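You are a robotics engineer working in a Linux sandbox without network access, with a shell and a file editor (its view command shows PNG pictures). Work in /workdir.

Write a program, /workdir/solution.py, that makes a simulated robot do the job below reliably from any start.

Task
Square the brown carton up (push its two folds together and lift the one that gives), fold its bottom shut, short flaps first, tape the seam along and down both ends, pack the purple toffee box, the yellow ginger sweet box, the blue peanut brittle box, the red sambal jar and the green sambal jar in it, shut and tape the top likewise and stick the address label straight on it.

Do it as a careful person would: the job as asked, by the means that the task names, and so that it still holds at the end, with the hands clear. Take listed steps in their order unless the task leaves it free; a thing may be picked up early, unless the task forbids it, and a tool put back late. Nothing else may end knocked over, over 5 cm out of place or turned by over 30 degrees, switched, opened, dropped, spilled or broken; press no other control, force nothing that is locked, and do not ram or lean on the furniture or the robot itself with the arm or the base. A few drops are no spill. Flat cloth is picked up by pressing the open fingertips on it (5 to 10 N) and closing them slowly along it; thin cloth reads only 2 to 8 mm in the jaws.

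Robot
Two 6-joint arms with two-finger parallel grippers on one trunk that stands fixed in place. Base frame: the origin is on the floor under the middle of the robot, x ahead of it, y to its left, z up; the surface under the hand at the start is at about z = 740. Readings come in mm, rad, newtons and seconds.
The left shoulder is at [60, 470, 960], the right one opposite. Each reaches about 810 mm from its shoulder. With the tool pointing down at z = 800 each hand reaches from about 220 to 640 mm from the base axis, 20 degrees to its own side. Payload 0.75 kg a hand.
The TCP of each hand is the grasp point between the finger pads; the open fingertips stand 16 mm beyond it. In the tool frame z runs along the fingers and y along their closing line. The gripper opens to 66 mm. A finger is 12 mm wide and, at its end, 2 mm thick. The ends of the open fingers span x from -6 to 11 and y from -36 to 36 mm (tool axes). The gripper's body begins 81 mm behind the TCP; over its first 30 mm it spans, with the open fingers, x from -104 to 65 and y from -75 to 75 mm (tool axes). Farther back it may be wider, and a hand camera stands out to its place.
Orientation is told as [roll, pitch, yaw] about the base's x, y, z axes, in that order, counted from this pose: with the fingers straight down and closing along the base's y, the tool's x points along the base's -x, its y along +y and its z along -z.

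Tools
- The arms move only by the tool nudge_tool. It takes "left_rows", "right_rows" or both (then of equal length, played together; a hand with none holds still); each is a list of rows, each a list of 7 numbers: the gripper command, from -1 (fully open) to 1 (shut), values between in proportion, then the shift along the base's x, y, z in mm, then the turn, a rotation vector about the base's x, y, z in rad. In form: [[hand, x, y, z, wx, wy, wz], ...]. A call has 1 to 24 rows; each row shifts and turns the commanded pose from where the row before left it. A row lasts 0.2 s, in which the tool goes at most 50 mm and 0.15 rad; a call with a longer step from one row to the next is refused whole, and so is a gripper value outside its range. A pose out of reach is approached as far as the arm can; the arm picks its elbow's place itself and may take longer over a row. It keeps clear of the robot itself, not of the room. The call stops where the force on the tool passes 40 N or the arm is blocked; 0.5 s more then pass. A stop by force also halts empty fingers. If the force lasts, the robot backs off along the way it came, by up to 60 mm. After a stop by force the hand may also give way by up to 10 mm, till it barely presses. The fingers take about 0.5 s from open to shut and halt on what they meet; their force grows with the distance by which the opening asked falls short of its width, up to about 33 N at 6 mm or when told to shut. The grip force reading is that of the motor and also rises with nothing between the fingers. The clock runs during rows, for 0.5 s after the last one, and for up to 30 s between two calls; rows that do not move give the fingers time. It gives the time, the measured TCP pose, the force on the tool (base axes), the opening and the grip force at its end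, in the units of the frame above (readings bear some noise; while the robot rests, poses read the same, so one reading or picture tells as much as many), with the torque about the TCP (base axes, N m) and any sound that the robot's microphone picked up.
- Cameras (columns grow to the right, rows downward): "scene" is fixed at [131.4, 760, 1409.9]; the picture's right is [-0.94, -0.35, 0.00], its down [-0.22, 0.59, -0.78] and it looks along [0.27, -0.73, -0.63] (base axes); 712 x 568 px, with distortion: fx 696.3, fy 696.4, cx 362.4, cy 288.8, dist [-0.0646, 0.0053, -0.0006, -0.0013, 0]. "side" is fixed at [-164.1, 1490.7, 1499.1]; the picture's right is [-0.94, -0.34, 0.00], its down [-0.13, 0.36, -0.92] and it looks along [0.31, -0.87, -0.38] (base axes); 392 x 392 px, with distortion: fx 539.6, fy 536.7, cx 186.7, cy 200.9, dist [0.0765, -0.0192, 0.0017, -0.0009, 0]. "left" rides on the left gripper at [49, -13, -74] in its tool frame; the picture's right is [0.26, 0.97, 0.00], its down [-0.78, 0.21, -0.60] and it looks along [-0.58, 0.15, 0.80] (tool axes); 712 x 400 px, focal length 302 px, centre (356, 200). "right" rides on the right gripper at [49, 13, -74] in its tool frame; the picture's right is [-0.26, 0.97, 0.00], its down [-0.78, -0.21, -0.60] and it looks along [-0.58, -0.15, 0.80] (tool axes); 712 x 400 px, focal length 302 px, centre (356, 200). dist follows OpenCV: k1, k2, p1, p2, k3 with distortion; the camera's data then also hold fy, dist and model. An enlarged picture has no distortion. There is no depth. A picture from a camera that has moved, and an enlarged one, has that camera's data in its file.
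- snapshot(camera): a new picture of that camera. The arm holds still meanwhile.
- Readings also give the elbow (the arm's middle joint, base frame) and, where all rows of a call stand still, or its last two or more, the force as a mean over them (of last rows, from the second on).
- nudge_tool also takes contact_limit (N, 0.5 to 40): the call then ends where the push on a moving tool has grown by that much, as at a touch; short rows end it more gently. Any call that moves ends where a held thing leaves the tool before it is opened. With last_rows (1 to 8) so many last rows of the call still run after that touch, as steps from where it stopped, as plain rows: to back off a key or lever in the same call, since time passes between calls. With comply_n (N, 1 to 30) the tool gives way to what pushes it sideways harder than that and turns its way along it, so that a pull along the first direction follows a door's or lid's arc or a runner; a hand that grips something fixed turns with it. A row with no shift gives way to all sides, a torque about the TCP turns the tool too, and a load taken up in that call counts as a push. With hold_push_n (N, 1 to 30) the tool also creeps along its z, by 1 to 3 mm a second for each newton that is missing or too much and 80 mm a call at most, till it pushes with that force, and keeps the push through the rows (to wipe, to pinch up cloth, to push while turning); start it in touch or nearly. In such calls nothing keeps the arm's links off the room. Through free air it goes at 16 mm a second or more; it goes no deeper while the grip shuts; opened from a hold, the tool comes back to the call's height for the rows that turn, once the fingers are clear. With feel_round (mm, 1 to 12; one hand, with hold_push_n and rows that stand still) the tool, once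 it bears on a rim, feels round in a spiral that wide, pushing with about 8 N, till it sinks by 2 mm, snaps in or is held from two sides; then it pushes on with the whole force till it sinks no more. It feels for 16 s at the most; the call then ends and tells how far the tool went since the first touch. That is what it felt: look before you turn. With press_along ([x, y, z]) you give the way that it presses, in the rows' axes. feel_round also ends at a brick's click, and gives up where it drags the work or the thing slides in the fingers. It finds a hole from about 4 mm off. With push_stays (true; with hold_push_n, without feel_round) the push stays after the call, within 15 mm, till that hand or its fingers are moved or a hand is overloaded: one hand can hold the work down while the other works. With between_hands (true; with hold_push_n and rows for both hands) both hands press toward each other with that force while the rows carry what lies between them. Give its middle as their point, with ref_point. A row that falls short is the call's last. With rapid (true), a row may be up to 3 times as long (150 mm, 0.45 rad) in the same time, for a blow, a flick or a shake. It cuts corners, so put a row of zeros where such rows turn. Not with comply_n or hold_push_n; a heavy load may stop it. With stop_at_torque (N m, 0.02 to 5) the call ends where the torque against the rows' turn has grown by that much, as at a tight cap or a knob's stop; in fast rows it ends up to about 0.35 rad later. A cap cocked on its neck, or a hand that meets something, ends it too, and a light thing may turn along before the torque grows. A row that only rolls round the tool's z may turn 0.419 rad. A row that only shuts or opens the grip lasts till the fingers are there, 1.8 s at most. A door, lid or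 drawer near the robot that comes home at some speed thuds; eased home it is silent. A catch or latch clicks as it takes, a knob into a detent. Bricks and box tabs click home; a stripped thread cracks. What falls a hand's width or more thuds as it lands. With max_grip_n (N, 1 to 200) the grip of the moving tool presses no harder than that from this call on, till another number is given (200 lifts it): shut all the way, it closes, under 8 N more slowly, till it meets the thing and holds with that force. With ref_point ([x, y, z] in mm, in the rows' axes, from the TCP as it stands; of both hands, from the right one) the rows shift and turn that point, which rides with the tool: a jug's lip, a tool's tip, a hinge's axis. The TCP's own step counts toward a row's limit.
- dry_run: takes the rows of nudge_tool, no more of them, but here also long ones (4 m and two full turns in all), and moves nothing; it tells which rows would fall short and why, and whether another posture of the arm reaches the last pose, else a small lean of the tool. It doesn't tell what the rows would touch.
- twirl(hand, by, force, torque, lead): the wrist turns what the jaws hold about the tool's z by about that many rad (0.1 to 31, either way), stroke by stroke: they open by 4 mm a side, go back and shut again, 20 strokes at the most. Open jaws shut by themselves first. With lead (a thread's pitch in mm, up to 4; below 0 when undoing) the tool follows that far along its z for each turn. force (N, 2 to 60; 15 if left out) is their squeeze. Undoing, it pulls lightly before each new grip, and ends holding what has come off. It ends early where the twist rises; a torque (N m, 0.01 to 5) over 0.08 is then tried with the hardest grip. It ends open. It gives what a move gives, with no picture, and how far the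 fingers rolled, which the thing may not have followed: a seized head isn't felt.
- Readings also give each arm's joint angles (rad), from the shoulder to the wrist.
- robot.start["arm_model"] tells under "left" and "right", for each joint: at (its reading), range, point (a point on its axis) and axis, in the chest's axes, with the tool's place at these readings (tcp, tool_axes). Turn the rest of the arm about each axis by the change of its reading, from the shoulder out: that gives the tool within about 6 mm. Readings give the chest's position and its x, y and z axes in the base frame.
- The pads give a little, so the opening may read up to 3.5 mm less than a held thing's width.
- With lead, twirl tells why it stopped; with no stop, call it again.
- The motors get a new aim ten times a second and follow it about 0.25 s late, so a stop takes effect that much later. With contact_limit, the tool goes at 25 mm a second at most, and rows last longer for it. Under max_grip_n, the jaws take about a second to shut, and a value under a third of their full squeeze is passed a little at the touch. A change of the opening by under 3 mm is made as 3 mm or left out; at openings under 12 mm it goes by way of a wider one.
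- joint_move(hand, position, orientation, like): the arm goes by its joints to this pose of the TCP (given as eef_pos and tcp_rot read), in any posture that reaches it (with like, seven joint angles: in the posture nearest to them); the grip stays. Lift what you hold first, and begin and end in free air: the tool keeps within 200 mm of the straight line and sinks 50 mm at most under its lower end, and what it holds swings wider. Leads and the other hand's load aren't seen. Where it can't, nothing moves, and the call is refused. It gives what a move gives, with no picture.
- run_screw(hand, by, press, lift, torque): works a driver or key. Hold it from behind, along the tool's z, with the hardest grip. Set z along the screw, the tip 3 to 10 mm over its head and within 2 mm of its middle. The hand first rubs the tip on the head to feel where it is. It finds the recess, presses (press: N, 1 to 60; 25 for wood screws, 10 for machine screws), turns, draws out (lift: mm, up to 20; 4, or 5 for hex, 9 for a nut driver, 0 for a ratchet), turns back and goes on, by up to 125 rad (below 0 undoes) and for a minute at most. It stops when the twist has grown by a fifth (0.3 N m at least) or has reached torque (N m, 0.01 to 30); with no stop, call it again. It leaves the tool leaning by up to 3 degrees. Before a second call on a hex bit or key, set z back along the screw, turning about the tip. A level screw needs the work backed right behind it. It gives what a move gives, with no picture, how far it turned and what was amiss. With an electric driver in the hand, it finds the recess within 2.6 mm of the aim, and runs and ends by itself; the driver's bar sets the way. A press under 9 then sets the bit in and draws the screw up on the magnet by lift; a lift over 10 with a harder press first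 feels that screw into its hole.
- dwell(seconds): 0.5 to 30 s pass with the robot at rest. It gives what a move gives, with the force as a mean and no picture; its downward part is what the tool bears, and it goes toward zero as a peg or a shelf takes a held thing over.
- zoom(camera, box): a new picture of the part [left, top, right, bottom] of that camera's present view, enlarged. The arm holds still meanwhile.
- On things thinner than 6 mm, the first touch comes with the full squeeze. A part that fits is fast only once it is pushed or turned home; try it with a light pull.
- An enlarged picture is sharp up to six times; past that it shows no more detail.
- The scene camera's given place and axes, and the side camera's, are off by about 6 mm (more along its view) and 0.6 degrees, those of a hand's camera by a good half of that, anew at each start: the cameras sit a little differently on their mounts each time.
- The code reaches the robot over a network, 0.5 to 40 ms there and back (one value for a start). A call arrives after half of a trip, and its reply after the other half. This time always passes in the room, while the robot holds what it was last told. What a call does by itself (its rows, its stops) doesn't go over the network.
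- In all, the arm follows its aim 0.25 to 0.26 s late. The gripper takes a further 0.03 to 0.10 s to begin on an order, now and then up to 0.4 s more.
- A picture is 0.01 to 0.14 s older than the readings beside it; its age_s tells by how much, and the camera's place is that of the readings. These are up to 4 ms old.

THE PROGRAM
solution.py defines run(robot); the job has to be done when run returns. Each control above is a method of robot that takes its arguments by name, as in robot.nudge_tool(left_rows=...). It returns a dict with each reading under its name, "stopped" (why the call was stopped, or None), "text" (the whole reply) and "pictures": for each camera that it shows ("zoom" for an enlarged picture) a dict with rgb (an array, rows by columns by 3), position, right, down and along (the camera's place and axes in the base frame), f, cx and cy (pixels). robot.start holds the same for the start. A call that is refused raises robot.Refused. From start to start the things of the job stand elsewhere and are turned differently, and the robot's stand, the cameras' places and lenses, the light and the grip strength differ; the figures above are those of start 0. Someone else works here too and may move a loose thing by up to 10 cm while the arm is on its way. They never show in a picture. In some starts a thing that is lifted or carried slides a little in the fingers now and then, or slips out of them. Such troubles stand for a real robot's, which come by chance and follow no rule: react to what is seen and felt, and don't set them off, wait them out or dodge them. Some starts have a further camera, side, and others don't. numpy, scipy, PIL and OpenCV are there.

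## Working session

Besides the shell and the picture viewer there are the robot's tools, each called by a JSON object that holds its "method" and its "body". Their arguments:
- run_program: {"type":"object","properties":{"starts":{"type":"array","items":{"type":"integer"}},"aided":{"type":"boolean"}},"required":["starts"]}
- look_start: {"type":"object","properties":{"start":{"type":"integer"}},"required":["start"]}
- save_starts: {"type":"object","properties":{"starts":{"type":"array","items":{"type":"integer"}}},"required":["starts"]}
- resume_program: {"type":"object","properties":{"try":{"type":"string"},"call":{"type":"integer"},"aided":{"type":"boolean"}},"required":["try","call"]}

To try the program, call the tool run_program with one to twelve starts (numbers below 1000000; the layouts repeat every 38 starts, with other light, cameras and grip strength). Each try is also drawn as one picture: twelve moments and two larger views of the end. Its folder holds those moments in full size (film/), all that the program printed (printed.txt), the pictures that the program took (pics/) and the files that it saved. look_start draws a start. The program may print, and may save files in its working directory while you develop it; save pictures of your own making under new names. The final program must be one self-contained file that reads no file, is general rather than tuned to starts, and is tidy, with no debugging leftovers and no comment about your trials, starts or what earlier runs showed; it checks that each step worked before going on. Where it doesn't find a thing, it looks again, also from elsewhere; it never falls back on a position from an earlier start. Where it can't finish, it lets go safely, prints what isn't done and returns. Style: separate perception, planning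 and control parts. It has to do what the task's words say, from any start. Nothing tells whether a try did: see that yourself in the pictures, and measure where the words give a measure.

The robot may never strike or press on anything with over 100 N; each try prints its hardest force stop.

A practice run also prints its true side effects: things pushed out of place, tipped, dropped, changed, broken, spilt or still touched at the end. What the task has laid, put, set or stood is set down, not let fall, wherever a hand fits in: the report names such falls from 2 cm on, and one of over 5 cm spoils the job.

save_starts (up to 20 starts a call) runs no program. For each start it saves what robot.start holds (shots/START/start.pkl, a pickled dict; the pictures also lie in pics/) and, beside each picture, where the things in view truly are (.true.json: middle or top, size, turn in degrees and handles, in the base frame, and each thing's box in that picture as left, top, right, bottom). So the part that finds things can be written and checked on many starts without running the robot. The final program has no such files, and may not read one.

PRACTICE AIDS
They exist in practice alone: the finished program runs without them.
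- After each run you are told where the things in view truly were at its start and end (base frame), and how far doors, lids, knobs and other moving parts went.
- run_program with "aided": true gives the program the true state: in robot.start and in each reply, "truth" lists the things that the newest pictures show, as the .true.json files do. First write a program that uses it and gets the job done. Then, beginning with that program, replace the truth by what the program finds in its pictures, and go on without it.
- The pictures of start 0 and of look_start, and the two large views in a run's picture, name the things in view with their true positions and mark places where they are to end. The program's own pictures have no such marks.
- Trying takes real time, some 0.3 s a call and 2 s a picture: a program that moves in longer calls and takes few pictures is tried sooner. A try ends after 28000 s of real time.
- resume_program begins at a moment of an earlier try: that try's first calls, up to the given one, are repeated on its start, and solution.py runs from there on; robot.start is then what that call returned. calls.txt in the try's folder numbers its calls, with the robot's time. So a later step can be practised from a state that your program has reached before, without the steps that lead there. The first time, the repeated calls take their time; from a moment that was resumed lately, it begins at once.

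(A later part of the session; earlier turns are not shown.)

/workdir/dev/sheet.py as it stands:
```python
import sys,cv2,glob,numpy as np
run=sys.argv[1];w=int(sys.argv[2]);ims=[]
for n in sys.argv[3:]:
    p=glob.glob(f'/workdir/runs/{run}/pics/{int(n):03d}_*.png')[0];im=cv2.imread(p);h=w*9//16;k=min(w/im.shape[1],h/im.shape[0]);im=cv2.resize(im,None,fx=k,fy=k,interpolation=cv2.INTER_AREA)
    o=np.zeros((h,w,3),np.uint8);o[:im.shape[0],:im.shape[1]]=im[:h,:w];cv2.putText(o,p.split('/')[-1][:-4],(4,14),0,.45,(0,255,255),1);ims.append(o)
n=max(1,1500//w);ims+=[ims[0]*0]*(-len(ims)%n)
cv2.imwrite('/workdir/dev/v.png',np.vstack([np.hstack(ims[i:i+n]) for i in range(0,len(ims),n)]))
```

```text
truly, parts that move: brown carton back wall turns from 90 (shut) to 0 (open) degrees: 178 at the start, 45 to 178 on the way, 92 at the end; brown carton back bottom flap turns from 90 (shut) to 0 (open) degrees: 0 at the start, -1.9 to 90.3 on the way, 90 at the end; brown carton front bottom flap turns from 90 (shut) to 0 (open) degrees: 0 at the start, -2.1 to 90.3 on the way, 90 at the end; brown carton left wall turns from 90 (shut) to 0 (open) degrees: 2 at the start, 2 to 135 on the way, 88 at the end; brown carton left bottom flap turns from 90 (shut) to 0 (open) degrees: 0 at the start, 0 to 146.4 on the way, 89.7 at the end; brown carton right wall turns from 90 (shut) to 0 (open) degrees: 2 at the start, 2 to 135 on the way, 88 at the end; brown carton right bottom flap turns from 90 (shut) to 0 (open) degrees: -0 at the start, -0 to 148 on the way, 89.7 at the end; brown carton back top flap turns from 90 (shut) to 0 (open) degrees: 0 at the start, -0.9 to 90.3 on the way, 90.2 at the end
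The carton is packed, taped and labelled.

start 79: the program ran to its end; ended at 1004 s after 601 calls; force stops 0; side effects: none; picture: runs/130_start79/film.png
truly, at the start (base frame, mm): brown carton middle [414.0, -7.0, 742.0], turned -85.0 degrees; purple toffee box middle [335.0, 192.0, 756.0], turned -92.0 degrees; brown carton inside top [370.0, -11.0, 828.0], turned -85.0 degrees; yellow ginger sweet box middle [447.0, 317.0, 755.0], turned -150.0 degrees; blue peanut brittle box middle [524.0, 213.0, 757.0], turned 12.0 degrees; red sambal jar middle [260.0, 163.0, 770.0], turned -19.0 degrees; green sambal jar middle [258.0, 315.0, 770.0], turned 127.0 degrees; address label middle [623.0, -304.0, 815.0], turned -113.0 degrees; brown carton left bottom flap middle [321.0, 20.0, 749.0], turned to 0.0 degrees (shut 90.0, open 0.0); brown carton front bottom flap middle [321.0, -15.0, 742.0], turned to 0.0 degrees (shut 90.0, open 0.0); brown carton left wall middle [411.0, 28.0, 749.0], turned to 2.0 degrees (shut 90.0, open 0.0); brown carton back bottom flap middle [337.0, -185.0, 752.0], turned to 0.0 degrees (shut 90.0, open 0.0); brown carton back wall middle [430.0, -176.0, 752.0], turned to 178.0 degrees (shut 90.0, open 0.0); brown carton right bottom flap middle [344.0, -219.0, 745.0], turned to -0.0 degrees (shut 90.0, open 0.0); brown carton left top flap middle [500.0, 37.0, 749.0], turned to 0.0 degrees (shut 90.0, open 0.0); brown carton right wall middle [434.0, -211.0, 745.0], turned to 2.0 degrees (shut 90.0, open 0.0)
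truly, at the end (base frame, mm): brown carton middle [347.0, -156.0, 792.0], turned 143.0 degrees; purple toffee box middle [416.0, -52.0, 763.0], turned 145.0 degrees; brown carton inside top [400.0, -86.0, 748.0], turned 143.0 degrees; yellow ginger sweet box middle [413.0, -38.0, 794.0], turned 146.0 degrees; blue peanut brittle box middle [363.0, -122.0, 765.0], turned 144.0 degrees; red sambal jar middle [355.0, 12.0, 777.0], turned -10.0 degrees; green sambal jar middle [296.0, -76.0, 777.0], turned 146.0 degrees; address label middle [372.0, -120.0, 845.0], turned 53.0 degrees; red tape gun middle [451.0, -523.0, 769.0], turned 15.0 degrees; brown carton front top flap middle [373.0, -121.0, 843.0], turned to 90.2 degrees (shut 90.0, open 0.0); brown carton left top flap middle [459.0, -133.0, 839.0], turned to 90.7 degrees (shut 90.0, open 0.0); brown carton left wall middle [494.0, -158.0, 792.0], turned to 87.8 degrees (shut 90.0, open 0.0); label feeder middle [648.0, -314.0, 777.0], turned -114.0 degrees; brown carton back top flap middle [421.0, -48.0, 843.0], turned to 89.4 degrees (shut 90.0, open 0.0); brown carton front bottom flap middle [373.0, -121.0, 742.0], turned to 90.0 degrees (shut 90.0, open 0.0); brown carton left bottom flap middle [459.0, -133.0, 745.0], turned to 89.7 degrees (shut 90.0, open 0.0)
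truly, parts that move: brown carton left bottom flap turns from 90 (shut) to 0 (open) degrees: 0 at the start, 0 to 150.1 on the way, 89.7 at the end; brown carton front bottom flap turns from 90 (shut) to 0 (open) degrees: 0 at the start, -2 to 90.3 on the way, 90 at the end; brown carton left wall turns from 90 (shut) to 0 (open) degrees: 2 at the start, 2 to 135 on the way, 87.8 at the end; brown carton back bottom flap turns from 90 (shut) to 0 (open) degrees: 0 at the start, -2 to 90.3 on the way, 90 at the end; brown carton back wall turns from 90 (shut) to 0 (open) degrees: 178 at the start, 45 to 178 on the way, 92.2 at the end; brown carton right bottom flap turns from 90 (shut) to 0 (open) degrees: -0 at the start, -0 to 143.1 on the way, 89.7 at the end; brown carton left top flap turns from 90 (shut) to 0 (open) degrees: 0 at the start, 0 to 149.7 on the way, 90.7 at the end; brown carton right wall turns from 90 (shut) to 0 (open) degrees: 2 at the start, 2 to 135 on the way, 87.8 at the end
The carton is packed, taped and labelled.

start 80: the program ran to its end; ended at 1026 s after 618 calls; force stops 0; side effects: none; picture: runs/130_start80/film.png
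truly, at the start (base frame, mm): brown carton middle [393.0, -76.0, 742.0], turned -79.0 degrees; purple toffee box middle [389.0, 123.0, 756.0], turned -176.0 degrees; brown carton inside top [350.0, -85.0, 828.0], turned -79.0 degrees; yellow ginger sweet box middle [456.0, 285.0, 755.0], turned -115.0 degrees; blue peanut brittle box middle [608.0, 136.0, 757.0], turned 156.0 degrees; red sambal jar middle [565.0, 51.0, 770.0], turned -9.0 degrees; green sambal jar middle [321.0, 322.0, 770.0], turned -142.0 degrees; address label middle [715.0, -410.0, 815.0], turned -106.0 degrees; brown carton back bottom flap middle [333.0, -261.0, 752.0], turned to 0.0 degrees (shut 90.0, open 0.0); brown carton front bottom flap middle [301.0, -94.0, 742.0], turned to 0.0 degrees (shut 90.0, open 0.0); brown carton left bottom flap middle [298.0, -59.0, 749.0], turned to 0.0 degrees (shut 90.0, open 0.0); brown carton back wall middle [425.0, -243.0, 752.0], turned to 178.0 degrees (shut 90.0, open 0.0); brown carton right bottom flap middle [343.0, -295.0, 745.0], turned to -0.0 degrees (shut 90.0, open 0.0); brown carton left wall middle [387.0, -42.0, 749.0], turned to 2.0 degrees (shut 90.0, open 0.0); brown carton right wall middle [432.0, -278.0, 745.0], turned to 2.0 degrees (shut 90.0, open 0.0); brown carton back top flap middle [517.0, -226.0, 752.0], turned to 0.0 degrees (shut 90.0, open 0.0)
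truly, at the end (base frame, mm): brown carton middle [352.0, -158.0, 792.0], turned 141.0 degrees; purple toffee box middle [424.0, -54.0, 763.0], turned 143.0 degrees; brown carton inside top [406.0, -90.0, 748.0], turned 141.0 degrees; yellow ginger sweet box middle [425.0, -42.0, 794.0], turned -37.0 degrees; blue peanut brittle box middle [375.0, -120.0, 765.0], turned -38.0 degrees; red sambal jar middle [367.0, 12.0, 777.0], turned -142.0 degrees; green sambal jar middle [316.0, -62.0, 777.0], turned -177.0 degrees; address label middle [377.0, -119.0, 845.0], turned 50.0 degrees; red tape gun middle [438.0, -435.0, 769.0], turned 8.0 degrees; brown carton front top flap middle [379.0, -124.0, 843.0], turned to 90.3 degrees (shut 90.0, open 0.0); brown carton left top flap middle [465.0, -138.0, 839.0], turned to 90.0 degrees (shut 90.0, open 0.0); brown carton left wall middle [499.0, -164.0, 792.0], turned to 88.1 degrees (shut 90.0, open 0.0); brown carton back top flap middle [429.0, -52.0, 843.0], turned to 90.2 degrees (shut 90.0, open 0.0); brown carton front bottom flap middle [379.0, -124.0, 742.0], turned to 90.0 degrees (shut 90.0, open 0.0); brown carton right top flap middle [344.0, -38.0, 839.0], turned to 90.0 degrees (shut 90.0, open 0.0); brown carton left bottom flap middle [465.0, -138.0, 745.0], turned to 89.7 degrees (shut 90.0, open 0.0)
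truly, parts that move: brown carton back bottom flap turns from 90 (shut) to 0 (open) degrees: 0 at the start, -3.4 to 90.3 on the way, 90 at the end; brown carton front bottom flap turns from 90 (shut) to 0 (open) degrees: 0 at the start, -2 to 90.3 on the way, 90 at the end; brown carton left bottom flap turns from 90 (shut) to 0 (open) degrees: 0 at the start, 0 to 148.2 on the way, 89.7 at the end; brown carton back wall turns from 90 (shut) to 0 (open) degrees: 178 at the start, 45 to 178 on the way, 91.9 at the end; brown carton right bottom flap turns from 90 (shut) to 0 (open) degrees: -0 at the start, -0 to 144.9 on the way, 89.7 at the end; brown carton left wall turns from 90 (shut) to 0 (open) degrees: 2 at the start, 2 to 135 on the way, 88.1 at the end; brown carton right wall turns from 90 (shut) to 0 (open) degrees: 2 at the start, 2 to 135 on the way, 88.1 at the end; brown carton back top flap turns from 90 (shut) to 0 (open) degrees: 0 at the start, -4 to 90.3 on the way, 90.2 at the end
The carton is packed, taped and labelled.

start 81: the program ran to its end; ended at 1014 s after 616 calls; force stops 0; side effects: none; picture: runs/130_start81/film.png
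truly, at the start (base frame, mm): brown carton middle [384.0, 76.0, 742.0], turned -90.0 degrees; purple toffee box middle [337.0, 301.0, 756.0], turned -96.0 degrees; brown carton inside top [339.0, 76.0, 828.0], turned -90.0 degrees; yellow ginger sweet box middle [416.0, 471.0, 755.0], turned 91.0 degrees; blue peanut brittle box middle [462.0, 274.0, 757.0], turned 102.0 degrees; red sambal jar middle [565.0, 380.0, 770.0], turned -54.0 degrees; green sambal jar middle [255.0, 310.0, 770.0], turned -14.0 degrees; address label middle [699.0, -217.0, 815.0], turned -97.0 degrees; brown carton back wall middle [384.0, -94.0, 752.0], turned to 178.0 degrees (shut 90.0, open 0.0); brown carton front bottom flap middle [290.0, 76.0, 742.0], turned to 0.0 degrees (shut 90.0, open 0.0); brown carton left wall middle [384.0, 111.0, 749.0], turned to 2.0 degrees (shut 90.0, open 0.0); brown carton back bottom flap middle [290.0, -94.0, 752.0], turned to 0.0 degrees (shut 90.0, open 0.0); brown carton left bottom flap middle [294.0, 111.0, 749.0], turned to 0.0 degrees (shut 90.0, open 0.0); brown carton right wall middle [384.0, -130.0, 745.0], turned to 2.0 degrees (shut 90.0, open 0.0); brown carton front top flap middle [478.0, 76.0, 742.0], turned to 0.0 degrees (shut 90.0, open 0.0); brown carton left top flap middle [474.0, 111.0, 749.0], turned to 0.0 degrees (shut 90.0, open 0.0)
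truly, at the end (base frame, mm): brown carton middle [344.0, -149.0, 792.0], turned 143.0 degrees; purple toffee box middle [418.0, -50.0, 763.0], turned -35.0 degrees; brown carton inside top [396.0, -79.0, 748.0], turned 143.0 degrees; yellow ginger sweet box middle [409.0, -32.0, 794.0], turned 144.0 degrees; blue peanut brittle box middle [368.0, -115.0, 765.0], turned -37.0 degrees; red sambal jar middle [356.0, 18.0, 777.0], turned 59.0 degrees; green sambal jar middle [296.0, -64.0, 777.0], turned -6.0 degrees; address label middle [368.0, -110.0, 846.0], turned 52.0 degrees; red tape gun middle [386.0, -374.0, 769.0], turned 0.0 degrees; brown carton front top flap middle [370.0, -114.0, 843.0], turned to 90.3 degrees (shut 90.0, open 0.0); brown carton left top flap middle [456.0, -126.0, 839.0], turned to 90.0 degrees (shut 90.0, open 0.0); brown carton left wall middle [492.0, -151.0, 792.0], turned to 88.4 degrees (shut 90.0, open 0.0); brown carton back top flap middle [419.0, -42.0, 843.0], turned to 90.2 degrees (shut 90.0, open 0.0)
truly, parts that move: brown carton back wall turns from 90 (shut) to 0 (open) degrees: 178 at the start, 45 to 178 on the way, 91.6 at the end; brown carton front bottom flap turns from 90 (shut) to 0 (open) degrees: 0 at the start, 0 to 90.3 on the way, 90 at the end; brown carton left wall turns from 90 (shut) to 0 (open) degrees: 2 at the start, 2 to 135 on the way, 88.4 at the end; brown carton back bottom flap turns from 90 (shut) to 0 (open) degrees: 0 at the start, -2 to 90.3 on the way, 90 at the end; brown carton left bottom flap turns from 90 (shut) to 0 (open) degrees: 0 at the start, 0 to 149.9 on the way, 89.7 at the end; brown carton right wall turns from 90 (shut) to 0 (open) degrees: 2 at the start, 2 to 135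 on the way, 88.4 at the end; brown carton front top flap turns from 90 (shut) to 0 (open) degrees: 0 at the start, 0 to 90.3 on the way, 90.3 at the end; brown carton left top flap turns from 90 (shut) to 0 (open) degrees: 0 at the start, 0 to 146.7 on the way, 90 at the end
The carton is packed, taped and labelled.

start 82: the program ran to its end; ended at 969 s after 606 calls; force stops 0; side effects: none; picture: runs/130_start82/film.png
truly, at the start (base frame, mm): brown carton middle [424.0, 54.0, 742.0], turned -89.0 degrees; purple toffee box middle [296.0, 373.0, 756.0], turned -163.0 degrees; brown carton inside top [379.0, 53.0, 828.0], turned -89.0 degrees; yellow ginger sweet box middle [328.0, 241.0, 755.0], turned -37.0 degrees; blue peanut brittle box middle [533.0, 297.0, 757.0], turned -169.0 degrees; red sambal jar middle [247.0, 484.0, 770.0], turned 144.0 degrees; green sambal jar middle [438.0, 317.0, 770.0], turned 94.0 degrees; address label middle [676.0, -249.0, 815.0], turned -113.0 degrees; brown carton front bottom flap middle [330.0, 52.0, 742.0], turned to 0.0 degrees (shut 90.0, open 0.0); brown carton back bottom flap middle [333.0, -117.0, 752.0], turned to 0.0 degrees (shut 90.0, open 0.0); brown carton left bottom flap middle [333.0, 88.0, 749.0], turned to 0.0 degrees (shut 90.0, open 0.0); brown carton back wall middle [427.0, -116.0, 752.0], turned to 178.0 degrees (shut 90.0, open 0.0); brown carton left wall middle [423.0, 89.0, 749.0], turned to 2.0 degrees (shut 90.0, open 0.0); brown carton right bottom flap middle [338.0, -152.0, 745.0], turned to -0.0 degrees (shut 90.0, open 0.0); brown carton right wall middle [428.0, -151.0, 745.0], turned to 2.0 degrees (shut 90.0, open 0.0); brown carton front top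 flap middle [518.0, 56.0, 742.0], turned to 0.0 degrees (shut 90.0, open 0.0)
truly, at the end (base frame, mm): brown carton middle [320.0, -142.0, 792.0], turned 142.0 degrees; purple toffee box middle [392.0, -39.0, 763.0], turned 146.0 degrees; brown carton inside top [373.0, -73.0, 748.0], turned 142.0 degrees; yellow ginger sweet box middle [388.0, -24.0, 794.0], turned 145.0 degrees; blue peanut brittle box middle [344.0, -106.0, 765.0], turned 143.0 degrees; red sambal jar middle [331.0, 26.0, 777.0], turned 105.0 degrees; green sambal jar middle [275.0, -60.0, 777.0], turned 174.0 degrees; address label middle [347.0, -112.0, 845.0], turned 52.0 degrees; red tape gun middle [397.0, -322.0, 769.0], turned -12.0 degrees; brown carton front top flap middle [347.0, -108.0, 843.0], turned to 90.3 degrees (shut 90.0, open 0.0); brown carton left top flap middle [432.0, -120.0, 839.0], turned to 90.0 degrees (shut 90.0, open 0.0); brown carton left wall middle [467.0, -145.0, 792.0], turned to 87.7 degrees (shut 90.0, open 0.0)
truly, parts that move: brown carton front bottom flap turns from 90 (shut) to 0 (open) degrees: 0 at the start, -0.4 to 90.3 on the way, 90 at the end; brown carton back bottom flap turns from 90 (shut) to 0 (open) degrees: 0 at the start, -2.5 to 90.3 on the way, 90 at the end; brown carton left bottom flap turns from 90 (shut) to 0 (open) degrees: 0 at the start, 0 to 147.5 on the way, 89.7 at the end; brown carton back wall turns from 90 (shut) to 0 (open) degrees: 178 at the start, 45 to 178 on the way, 92.3 at the end; brown carton left wall turns from 90 (shut) to 0 (open) degrees: 2 at the start, 2 to 135 on the way, 87.7 at the end; brown carton right bottom flap turns from 90 (shut) to 0 (open) degrees: -0 at the start, -0 to 148.1 on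 the way, 89.7 at the end; brown carton right wall turns from 90 (shut) to 0 (open) degrees: 2 at the start, 2 to 135 on the way, 87.7 at the end; brown carton front top flap turns from 90 (shut) to 0 (open) degrees: 0 at the start, 0 to 90.3 on the way, 90.3 at the end
The carton is packed, taped and labelled.

start 83: the program ran to its end; ended at 640 s after 409 calls; force stops 0; side effects: none; picture: runs/130_start83/film.png
truly, at the start (base frame, mm): brown carton middle [372.0, -102.0, 742.0], turned -96.0 degrees; purple toffee box middle [584.0, 220.0, 756.0], turned -150.0 degrees; brown carton inside top [327.0, -98.0, 828.0], turned -96.0 degrees; yellow ginger sweet box middle [484.0, 56.0, 755.0], turned 103.0 degrees; blue peanut brittle box middle [361.0, 319.0, 757.0], turned 117.0 degrees; red sambal jar middle [389.0, 163.0, 770.0], turned 9.0 degrees; green sambal jar middle [299.0, 138.0, 770.0], turned 164.0 degrees; address label middle [726.0, -375.0, 815.0], turned -120.0 degrees; brown carton left bottom flap middle [286.0, -58.0, 749.0], turned to 0.0 degrees (shut 90.0, open 0.0); brown carton front bottom flap middle [278.0, -93.0, 742.0], turned to 0.0 degrees (shut 90.0, open 0.0); brown carton left wall middle [375.0, -67.0, 749.0], turned to 2.0 degrees (shut 90.0, open 0.0); brown carton back bottom flap middle [261.0, -262.0, 752.0], turned to 0.0 degrees (shut 90.0, open 0.0); brown carton back wall middle [354.0, -271.0, 752.0], turned to 178.0 degrees (shut 90.0, open 0.0); brown carton left top flap middle [465.0, -77.0, 749.0], turned to 0.0 degrees (shut 90.0, open 0.0); brown carton front top flap middle [465.0, -112.0, 742.0], turned to 0.0 degrees (shut 90.0, open 0.0); brown carton right bottom flap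 middle [261.0, -297.0, 745.0], turned to -0.0 degrees (shut 90.0, open 0.0)
truly, at the end (base frame, mm): 
truly, parts that move: brown carton left bottom flap turns from 90 (shut) to 0 (open) degrees: 0 at the start, 0 to 152.9 on the way, 90 at the end; brown carton front bottom flap turns from 90 (shut) to 0 (open) degrees: 0 at the start, -2.4 to 90.3 on the way, 90.2 at the end; brown carton left wall turns from 90 (shut) to 0 (open) degrees: 2 at the start, 2 to 135 on the way, 87.8 at the end; brown carton back bottom flap turns from 90 (shut) to 0 (open) degrees: 0 at the start, -2.4 to 90.3 on the way, 90.2 at the end; brown carton back wall turns from 90 (shut) to 0 (open) degrees: 178 at the start, 45 to 178 on the way, 92.2 at the end; brown carton left top flap turns from 90 (shut) to 0 (open) degrees: 0 at the start, 0 to 0 on the way, -0 at the end; brown carton front top flap turns from 90 (shut) to 0 (open) degrees: 0 at the start, 0 to 7.9 on the way, 1.2 at the end; brown carton right bottom flap turns from 90 (shut) to 0 (open) degrees: -0 at the start, -0 to 147.1 on the way, 90 at the end
Stopped: no way for the hand to get there
Not done: pack the goods; bring the carton within reach of both hands; fold the top shut; tape the top; stick the label on

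start 84: the program ran to its end; ended at 1121 s after 683 calls; force stops 0; side effects: none; picture: runs/130_start84/film.png
truly, at the start (base frame, mm): brown carton middle [365.0, 85.0, 742.0], turned -90.0 degrees; purple toffee box middle [285.0, 479.0, 756.0], turned -48.0 degrees; brown carton inside top [320.0, 85.0, 828.0], turned -90.0 degrees; yellow ginger sweet box middle [498.0, 409.0, 755.0], turned 23.0 degrees; blue peanut brittle box middle [307.0, 348.0, 757.0], turned -36.0 degrees; red sambal jar middle [404.0, 423.0, 770.0], turned -14.0 degrees; green sambal jar middle [346.0, 254.0, 770.0], turned 117.0 degrees; address label middle [585.0, -250.0, 815.0], turned -90.0 degrees; brown carton front bottom flap middle [271.0, 85.0, 742.0], turned to 0.0 degrees (shut 90.0, open 0.0); brown carton back bottom flap middle [271.0, -85.0, 752.0], turned to 0.0 degrees (shut 90.0, open 0.0); brown carton left bottom flap middle [275.0, 120.0, 749.0], turned to 0.0 degrees (shut 90.0, open 0.0); brown carton back wall middle [365.0, -85.0, 752.0], turned to 178.0 degrees (shut 90.0, open 0.0); brown carton left wall middle [365.0, 120.0, 749.0], turned to 2.0 degrees (shut 90.0, open 0.0); brown carton front top flap middle [459.0, 85.0, 742.0], turned to 0.0 degrees (shut 90.0, open 0.0); brown carton left top flap middle [455.0, 120.0, 749.0], turned to 0.0 degrees (shut 90.0, open 0.0); brown carton back top flap middle [459.0, -85.0, 752.0], turned to 0.0 degrees (shut 90.0, open 0.0)
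truly, at the end (base frame, mm): brown carton middle [309.0, -92.0, 792.0], turned 143.0 degrees; purple toffee box middle [381.0, 9.0, 763.0], turned -36.0 degrees; brown carton inside top [362.0, -23.0, 748.0], turned 143.0 degrees; yellow ginger sweet box middle [376.0, 24.0, 794.0], turned 144.0 degrees; blue peanut brittle box middle [329.0, -53.0, 765.0], turned 143.0 degrees; red sambal jar middle [320.0, 77.0, 777.0], turned 45.0 degrees; green sambal jar middle [257.0, -8.0, 777.0], turned 174.0 degrees; address label middle [335.0, -58.0, 845.0], turned 54.0 degrees; red tape gun middle [374.0, -375.0, 769.0], turned 2.0 degrees; brown carton left top flap middle [421.0, -70.0, 839.0], turned to 90.0 degrees (shut 90.0, open 0.0); brown carton front top flap middle [335.0, -58.0, 843.0], turned to 90.3 degrees (shut 90.0, open 0.0); label feeder middle [611.0, -250.0, 777.0], turned -90.0 degrees; brown carton back top flap middle [383.0, 16.0, 843.0], turned to 90.2 degrees (shut 90.0, open 0.0); brown carton right top flap middle [297.0, 27.0, 839.0], turned to 90.0 degrees (shut 90.0, open 0.0); brown carton back wall middle [409.0, 50.0, 792.0], turned to 92.2 degrees (shut 90.0, open 0.0); brown carton left wall middle [456.0, -95.0, 792.0], turned to 87.8 degrees (shut 90.0, open 0.0)
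truly, parts that move: brown carton front bottom flap turns from 90 (shut) to 0 (open) degrees: 0 at the start, -2.2 to 90.3 on the way, 90 at the end; brown carton back bottom flap turns from 90 (shut) to 0 (open) degrees: 0 at the start, -2.6 to 90.3 on the way, 90 at the end; brown carton left bottom flap turns from 90 (shut) to 0 (open) degrees: 0 at the start, 0 to 151.1 on the way, 89.7 at the end; brown carton back wall turns from 90 (shut) to 0 (open) degrees: 178 at the start, 45 to 178 on the way, 92.2 at the end; brown carton left wall turns from 90 (shut) to 0 (open) degrees: 2 at the start, 2 to 135 on the way, 87.8 at the end; brown carton front top flap turns from 90 (shut) to 0 (open) degrees: 0 at the start, -0.1 to 90.3 on the way, 90.3 at the end; brown carton left top flap turns from 90 (shut) to 0 (open) degrees: 0 at the start, 0 to 145.4 on the way, 90 at the end; brown carton back top flap turns from 90 (shut) to 0 (open) degrees: 0 at the start, 0 to 90.3 on the way, 90.2 at the end
The carton is packed, taped and labelled.

start 85: the program ran to its end; ended at 1062 s after 658 calls; force stops 0; side effects: none; picture: runs/130_start85/film.png
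truly, at the start (base frame, mm): brown carton middle [270.0, -83.0, 742.0], turned -71.0 degrees; purple toffee box middle [532.0, 26.0, 756.0], turned 106.0 degrees; brown carton inside top [228.0, -98.0, 828.0], turned -71.0 degrees; yellow ginger sweet box middle [412.0, 319.0, 755.0], turned 168.0 degrees; blue peanut brittle box middle [379.0, 209.0, 757.0], turned -57.0 degrees; red sambal jar middle [245.0, 184.0, 770.0], turned -107.0 degrees; green sambal jar middle [218.0, 349.0, 770.0], turned -147.0 degrees; address label middle [611.0, -388.0, 815.0], turned -126.0 degrees; brown carton left top flap middle [343.0, -21.0, 749.0], turned to 0.0 degrees (shut 90.0, open 0.0); brown carton front top flap middle [358.0, -53.0, 742.0], turned to 0.0 degrees (shut 90.0, open 0.0); brown carton left wall middle [258.0, -50.0, 749.0], turned to 2.0 degrees (shut 90.0, open 0.0); brown carton back top flap middle [414.0, -213.0, 752.0], turned to 0.0 degrees (shut 90.0, open 0.0); brown carton back wall middle [325.0, -244.0, 752.0], turned to 178.0 degrees (shut 90.0, open 0.0); brown carton left bottom flap middle [173.0, -79.0, 749.0], turned to 0.0 degrees (shut 90.0, open 0.0); brown carton front bottom flap middle [181.0, -114.0, 742.0], turned to 0.0 degrees (shut 90.0, open 0.0); brown carton back bottom flap middle [236.0, -275.0, 752.0], turned to 0.0 degrees (shut 90.0, open 0.0)
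truly, at the end (base frame, mm): brown carton middle [351.0, -165.0, 792.0], turned 141.0 degrees; purple toffee box middle [428.0, -66.0, 763.0], turned -36.0 degrees; brown carton inside top [405.0, -97.0, 748.0], turned 141.0 degrees; yellow ginger sweet box middle [419.0, -48.0, 794.0], turned 143.0 degrees; blue peanut brittle box middle [375.0, -131.0, 765.0], turned 142.0 degrees; red sambal jar middle [368.0, 0.0, 777.0], turned 80.0 degrees; address label middle [379.0, -125.0, 845.0], turned 52.0 degrees; red tape gun middle [360.0, -431.0, 769.0], turned 24.0 degrees; brown carton front top flap middle [378.0, -131.0, 843.0], turned to 90.3 degrees (shut 90.0, open 0.0); brown carton left top flap middle [463.0, -146.0, 839.0], turned to 90.0 degrees (shut 90.0, open 0.0); brown carton left wall middle [497.0, -172.0, 792.0], turned to 87.7 degrees (shut 90.0, open 0.0); label feeder middle [632.0, -403.0, 777.0], turned -126.0 degrees; brown carton back top flap middle [427.0, -59.0, 843.0], turned to 90.2 degrees (shut 90.0, open 0.0); brown carton right top flap middle [342.0, -44.0, 839.0], turned to 90.0 degrees (shut 90.0, open 0.0); brown carton left bottom flap middle [463.0, -146.0, 745.0], turned to 89.7 degrees (shut 90.0, open 0.0)
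truly, parts that move: brown carton left top flap turns from 90 (shut) to 0 (open) degrees: 0 at the start, 0 to 148 on the way, 90 at the end; brown carton front top flap turns from 90 (shut) to 0 (open) degrees: 0 at the start, 0 to 90.3 on the way, 90.3 at the end; brown carton left wall turns from 90 (shut) to 0 (open) degrees: 2 at the start, 2 to 135 on the way, 87.7 at the end; brown carton back top flap turns from 90 (shut) to 0 (open) degrees: 0 at the start, -0.4 to 90.3 on the way, 90.2 at the end; brown carton back wall turns from 90 (shut) to 0 (open) degrees: 178 at the start, 45 to 178 on the way, 92.3 at the end; brown carton left bottom flap turns from 90 (shut) to 0 (open) degrees: 0 at the start, 0 to 149.1 on the way, 89.7 at the end; brown carton front bottom flap turns from 90 (shut) to 0 (open) degrees: 0 at the start, -2 to 90.3 on the way, 90.2 at the end; brown carton back bottom flap turns from 90 (shut) to 0 (open) degrees: 0 at the start, -1.9 to 90.3 on the way, 90 at the end
The carton is packed, taped and labelled.

start 86: the program ran to its end; ended at 1079 s after 676 calls; force stops 0; side effects: none; picture: runs/130_start86/film.png
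truly, at the start (base frame, mm): brown carton middle [404.0, -87.0, 742.0], turned -121.0 degrees; purple toffee box middle [356.0, 176.0, 756.0], turned -50.0 degrees; brown carton inside top [365.0, -64.0, 828.0], turned -121.0 degrees; yellow ginger sweet box middle [457.0, 298.0, 755.0], turned 115.0 degrees; blue peanut brittle box middle [563.0, 210.0, 757.0], turned 83.0 degrees; red sambal jar middle [251.0, 119.0, 770.0], turned -10.0 degrees; green sambal jar middle [337.0, 338.0, 770.0], turned 6.0 degrees; address label middle [710.0, -341.0, 815.0], turned -57.0 degrees; brown carton front bottom flap middle [323.0, -39.0, 742.0], turned to 0.0 degrees (shut 90.0, open 0.0); brown carton left bottom flap middle [344.0, -10.0, 749.0], turned to 0.0 degrees (shut 90.0, open 0.0); brown carton left wall middle [422.0, -57.0, 749.0], turned to 2.0 degrees (shut 90.0, open 0.0); brown carton back bottom flap middle [236.0, -185.0, 752.0], turned to 0.0 degrees (shut 90.0, open 0.0); brown carton back wall middle [317.0, -233.0, 752.0], turned to 178.0 degrees (shut 90.0, open 0.0); brown carton left top flap middle [499.0, -103.0, 749.0], turned to 0.0 degrees (shut 90.0, open 0.0); brown carton front top flap middle [484.0, -135.0, 742.0], turned to 0.0 degrees (shut 90.0, open 0.0); brown carton back top flap middle [397.0, -281.0, 752.0], turned to 0.0 degrees (shut 90.0, open 0.0)
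truly, at the end (base frame, mm): brown carton middle [349.0, -161.0, 792.0], turned 142.0 degrees; purple toffee box middle [420.0, -58.0, 763.0], turned 144.0 degrees; brown carton inside top [402.0, -93.0, 748.0], turned 142.0 degrees; yellow ginger sweet box middle [413.0, -45.0, 794.0], turned 144.0 degrees; blue peanut brittle box middle [373.0, -126.0, 765.0], turned -36.0 degrees; red sambal jar middle [360.0, 5.0, 777.0], turned -101.0 degrees; green sambal jar middle [309.0, -67.0, 777.0], turned -20.0 degrees; address label middle [376.0, -125.0, 845.0], turned 52.0 degrees; red tape gun middle [437.0, -429.0, 769.0], turned 21.0 degrees; brown carton front top flap middle [375.0, -127.0, 843.0], turned to 90.3 degrees (shut 90.0, open 0.0); brown carton left top flap middle [461.0, -140.0, 839.0], turned to 90.6 degrees (shut 90.0, open 0.0); brown carton left wall middle [496.0, -165.0, 792.0], turned to 87.8 degrees (shut 90.0, open 0.0); brown carton back top flap middle [424.0, -54.0, 843.0], turned to 90.2 degrees (shut 90.0, open 0.0); brown carton front bottom flap middle [375.0, -127.0, 742.0], turned to 90.0 degrees (shut 90.0, open 0.0); brown carton right top flap middle [338.0, -41.0, 839.0], turned to 90.0 degrees (shut 90.0, open 0.0); brown carton left bottom flap middle [461.0, -140.0, 745.0], turned to 89.7 degrees (shut 90.0, open 0.0)
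truly, parts that move: brown carton front bottom flap turns from 90 (shut) to 0 (open) degrees: 0 at the start, 0 to 90.3 on the way, 90 at the end; brown carton left bottom flap turns from 90 (shut) to 0 (open) degrees: 0 at the start, 0 to 148.2 on the way, 89.7 at the end; brown carton left wall turns from 90 (shut) to 0 (open) degrees: 2 at the start, 2 to 135 on the way, 87.8 at the end; brown carton back bottom flap turns from 90 (shut) to 0 (open) degrees: 0 at the start, -1.5 to 90.3 on the way, 90 at the end; brown carton back wall turns from 90 (shut) to 0 (open) degrees: 178 at the start, 45 to 178 on the way, 92.2 at the end; brown carton left top flap turns from 90 (shut) to 0 (open) degrees: 0 at the start, 0 to 149.6 on the way, 90.6 at the end; brown carton front top flap turns from 90 (shut) to 0 (open) degrees: 0 at the start, -0.2 to 90.3 on the way, 90.3 at the end; brown carton back top flap turns from 90 (shut) to 0 (open) degrees: 0 at the start, -1.1 to 90.3 on the way, 90.2 at the end
The carton is packed, taped and labelled.

start 87: the program ran to its end; ended at 1052 s after 642 calls; force stops 0; side effects: none; picture: runs/130_start87/film.png
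truly, at the start (base frame, mm): brown carton middle [439.0, -112.0, 742.0], turned -110.0 degrees; purple toffee box middle [433.0, 137.0, 756.0], turned -166.0 degrees; brown carton inside top [397.0, -97.0, 828.0], turned -110.0 degrees; yellow ginger sweet box middle [469.0, 228.0, 755.0], turned 12.0 degrees; blue peanut brittle box middle [418.0, 384.0, 757.0], turned -144.0 degrees; red sambal jar middle [593.0, 96.0, 770.0], turned 87.0 degrees; green sambal jar middle [339.0, 273.0, 770.0], turned -178.0 degrees; address label middle [660.0, -364.0, 815.0], turned -123.0 degrees; brown carton left bottom flap middle [367.0, -48.0, 749.0], turned to 0.0 degrees (shut 90.0, open 0.0); brown carton front bottom flap middle [351.0, -80.0, 742.0], turned to 0.0 degrees (shut 90.0, open 0.0); brown carton back bottom flap middle [292.0, -239.0, 752.0], turned to 0.0 degrees (shut 90.0, open 0.0); brown carton left wall middle [451.0, -80.0, 749.0], turned to 2.0 degrees (shut 90.0, open 0.0); brown carton right bottom flap middle [283.0, -273.0, 745.0], turned to -0.0 degrees (shut 90.0, open 0.0); brown carton back wall middle [379.0, -272.0, 752.0], turned to 178.0 degrees (shut 90.0, open 0.0); brown carton right wall middle [367.0, -305.0, 745.0], turned to 2.0 degrees (shut 90.0, open 0.0); brown carton left top flap middle [535.0, -111.0, 749.0], turned to 0.0 degrees (shut 90.0, open 0.0)
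truly, at the end (base frame, mm): brown carton middle [357.0, -160.0, 792.0], turned 143.0 degrees; purple toffee box middle [424.0, -53.0, 763.0], turned 143.0 degrees; brown carton inside top [409.0, -90.0, 748.0], turned 143.0 degrees; yellow ginger sweet box middle [420.0, -41.0, 794.0], turned 144.0 degrees; blue peanut brittle box middle [379.0, -123.0, 765.0], turned -36.0 degrees; red sambal jar middle [368.0, 10.0, 777.0], turned -46.0 degrees; green sambal jar middle [315.0, -65.0, 777.0], turned 148.0 degrees; address label middle [382.0, -123.0, 845.0], turned 54.0 degrees; red tape gun middle [477.0, -547.0, 769.0], turned 0.0 degrees; brown carton front top flap middle [383.0, -125.0, 843.0], turned to 90.3 degrees (shut 90.0, open 0.0); brown carton left top flap middle [468.0, -137.0, 839.0], turned to 90.0 degrees (shut 90.0, open 0.0); brown carton left wall middle [504.0, -161.0, 792.0], turned to 87.8 degrees (shut 90.0, open 0.0); brown carton back top flap middle [430.0, -51.0, 843.0], turned to 90.2 degrees (shut 90.0, open 0.0); brown carton front bottom flap middle [383.0, -125.0, 742.0], turned to 90.0 degrees (shut 90.0, open 0.0); brown carton right top flap middle [344.0, -40.0, 839.0], turned to 90.0 degrees (shut 90.0, open 0.0)
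truly, parts that move: brown carton left bottom flap turns from 90 (shut) to 0 (open) degrees: 0 at the start, 0 to 150.3 on the way, 89.7 at the end; brown carton front bottom flap turns from 90 (shut) to 0 (open) degrees: 0 at the start, -2.2 to 90.3 on the way, 90 at the end; brown carton back bottom flap turns from 90 (shut) to 0 (open) degrees: 0 at the start, -3.3 to 90.3 on the way, 90 at the end; brown carton left wall turns from 90 (shut) to 0 (open) degrees: 2 at the start, 2 to 135 on the way, 87.8 at the end; brown carton right bottom flap turns from 90 (shut) to 0 (open) degrees: -0 at the start, -0 to 146.3 on the way, 89.7 at the end; brown carton back wall turns from 90 (shut) to 0 (open) degrees: 178 at the start, 45 to 178 on the way, 92.2 at the end; brown carton right wall turns from 90 (shut) to 0 (open) degrees: 2 at the start, 2 to 135 on the way, 87.8 at the end; brown carton left top flap turns from 90 (shut) to 0 (open) degrees: 0 at the start, 0 to 147.8 on the way, 90 at the end
The carton is packed, taped and labelled.
```

```bash
cd /workdir && cat src/60_pack.py && tail -32 runs/130_start83/calls.txt | cut -c1-170; ls runs/130_start83 runs/130_start83/film; ls runs/130_start83/pics/*.png | tail -14 | xargs -n1 basename | tr '\n' ' '
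```

```text
    def pack(self):
        """Puts the goods into the carton, so that its far end stays free for the flap there."""
        for colour, slot in SLOTS.items():
            thing = self.place.piece[colour]
            for _ in range(10):
                if self.place.level_at(thing.place) > TABLE:
                    break
                try:
                    self.pack_one(thing, slot)
                except Slip:
                    self.after_slip(thing, self.left)
            else:
                raise Trouble("the " + thing.name + " could not be packed")
            self.place.goods.remove(thing)

    def pack_one(self, thing, slot):
        rig, left, place = self.rig, self.left, self.place
        ways = functools.partial(grasp_ways, leans=[(slot.lean + more * DEG, abs(more) / 10) for more in (0, -3, 4)])
        if thing.lies or not can_reach(left, ways(thing), place.around(thing)):
            return self.set_aside(thing)
        held = self.pick(thing, left, ways)
        if not held:
            return
        level = FLOOR + (place.piece[slot.on].size[2] if slot.on else 0)
        rig.go(left, best_way(left, [(0, slot.way(place.carton, thing, held, level), None)])[2], place.obstacles(thing), 15, CARRYING_PACE)
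        for aside in (0, 7, -7, 13, -13):
            above, entry, low, *rest = slot.way(place.carton, thing, held, level, aside)
            rig.line({left: entry})
            rig.settle(left, within=3, tries=2)
            if rig.feel(left, low, 14):
                break
        else:
            raise Trouble("the hand could not get into the carton")
        rig.settle(left, within=3, tries=1)
        DEV.pk('low', thing)
        rig.follow({left: rest}, 8, learn=False)
        DEV.pk('at', thing)
        left.unload()
        rig.set_fingers({left: thing.size[1] + 12})
        out = shifted(rest[-1], -rest[-1][1][:, 2] * 22)
        rig.follow({left: [out, shifted(low, Z * 25), entry, above]}, 25, learn=False)
        thing.place, thing.yaw, thing.level = at_height(rest[-1][0], level), place.carton.yaw, level
        if not place.carton.holds(thing, self.eyes.look("left")):
            self.inspect(thing)
378 604.3 s nudge_tool
379 607.8 s dwell
380 611.6 s nudge_tool
381 612.6 s dwell
382 612.6 s snapshot
383 612.7 s snapshot
384 614.7 s nudge_tool
385 615.7 s dwell
386 615.7 s snapshot
387 615.7 s snapshot
388 617.4 s nudge_tool
389 618.4 s dwell
390 618.4 s snapshot
391 618.4 s snapshot
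392 620.3 s nudge_tool
393 621.3 s dwell
394 621.3 s snapshot
395 621.3 s snapshot
396 623.1 s nudge_tool
397 624.1 s dwell
398 624.1 s snapshot
399 624.1 s snapshot
400 625.6 s nudge_tool
401 626.6 s dwell
402 626.6 s snapshot
403 626.6 s snapshot
404 627.9 s joint_move
405 630.2 s nudge_tool
406 630.9 s joint_move
407 633.2 s nudge_tool
408 638.6 s nudge_tool
409 639.7 s nudge_tool
runs/130_start83:
calls.txt
film
film.png
pics
printed.txt
solution.py

runs/130_start83/film:
00_0s.png
01_33s.png
02_87s.png
03_124s.png
04_180s.png
05_245s.png
06_361s.png
07_444s.png
08_547s.png
09_613s.png
10_621s.png
11_640s.png
401_left.png 403_left.png 416_left.png 417_scene.png 420_left.png 421_scene.png 424_left.png 425_scene.png 428_left.png 429_scene.png 432_left.png 433_scene.png 436_left.png 437_scene.png 
```

View /workdir/runs/130_start83/film.png

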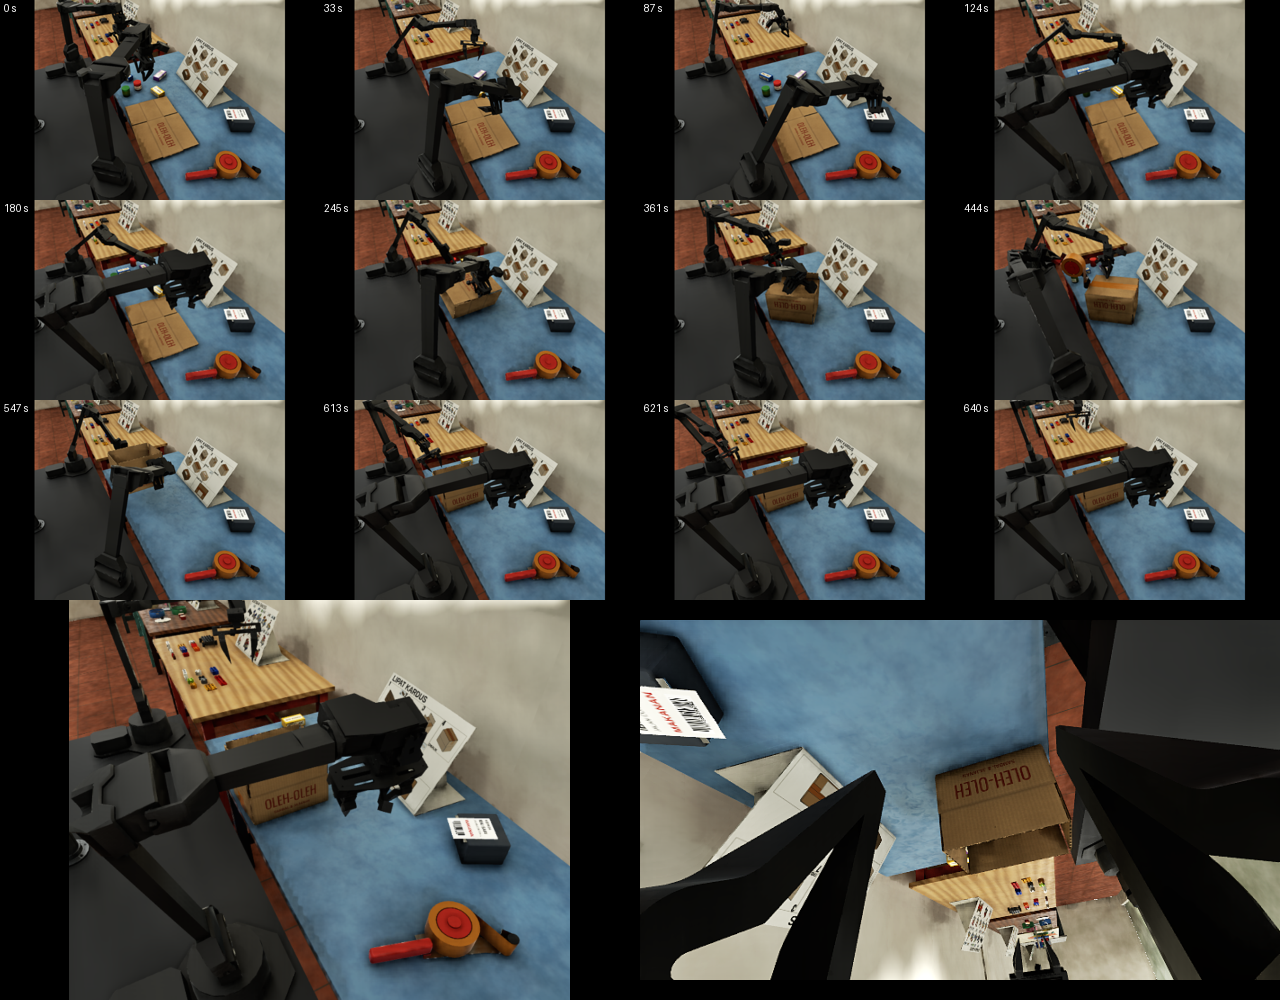

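```bash
cd /workdir/dev && python3 sheet.py 130_start83 520 401 403 416 420 424 428 432 436 437; sed -n 360,380p ../runs/130_start83/calls.txt | tr '\n' ';'; sed -n '/^def grasp_ways/,/^def dragging_ways/p' ../src/30_planning.py
```

```text
360 576.4 s nudge_tool;361 578.1 s nudge_tool;362 578.8 s nudge_tool;363 583.2 s nudge_tool;364 585.1 s nudge_tool;365 586.3 s nudge_tool;366 589.0 s nudge_tool;367 589.0 s snapshot;368 592.0 s nudge_tool;369 592.0 s snapshot;370 592.8 s nudge_tool;371 594.1 s nudge_tool;372 596.5 s nudge_tool;373 597.5 s dwell;374 599.2 s nudge_tool;375 601.6 s nudge_tool;376 602.3 s joint_move;377 603.0 s joint_move;378 604.3 s nudge_tool;379 607.8 s dwell;380 611.6 s nudge_tool;def grasp_ways(thing, leans=LEANS):
    """Ways down onto a piece of goods, as (cost, [above, at], None). `leans` lists (lean, cost)."""
    grip = thing.place + Z * (44 if thing.round else 24)
    for yaw in np.arange(0, 2 * np.pi, np.pi / 8) if thing.round else (thing.yaw, thing.yaw + np.pi):
        for lean, cost in leans:
            above = at_height(grip, thing.level + 108) + heading(yaw) * max(0.0, -lean - 0.25) * 80
            yield cost, [(point, leaning(yaw, lean)) for point in (above, grip)], None


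def raising_ways(jar):
    """Ways onto a lying jar from the side of its lid, so that a quarter turn of the hand stands it up."""
    leans = [(sign * lean * DEG, abs(lean - 42) / 40) for lean in (33, 42, 50) for sign in (1, -1)]
    return [way for way in grasp_ways(jar, leans) if way[1][1][1][:, 2] @ heading(jar.yaw) < 0]


def can_reach(arm, ways, obstacles):
    try:
        best_way(arm, ways, obstacles, tolerance=0.04)
    except Trouble:
        return False
    return True


def drawing_ways(arm, thing):
    """Ways, as (cost, [above, on, nearer], None), of the shut fingers that draw a thing toward the shoulder by its top."""
    inward, along = unit(flat(arm.shoulder - thing.place)), heading(thing.yaw)
    top = thing.place + Z * thing.size[2] + along * (along @ inward) * (thing.size[0] - thing.size[1]) * 0.3
    for lean in (35, 45, 55, 62):
        axes = leaning(np.arctan2(-inward[1], -inward[0]), lean * DEG)
        yield lean / 100, [placed(top + shift, axes, TIP) for shift in (Z * 60, 0, inward * 55)], None


def dragging_ways(arm, track):
```

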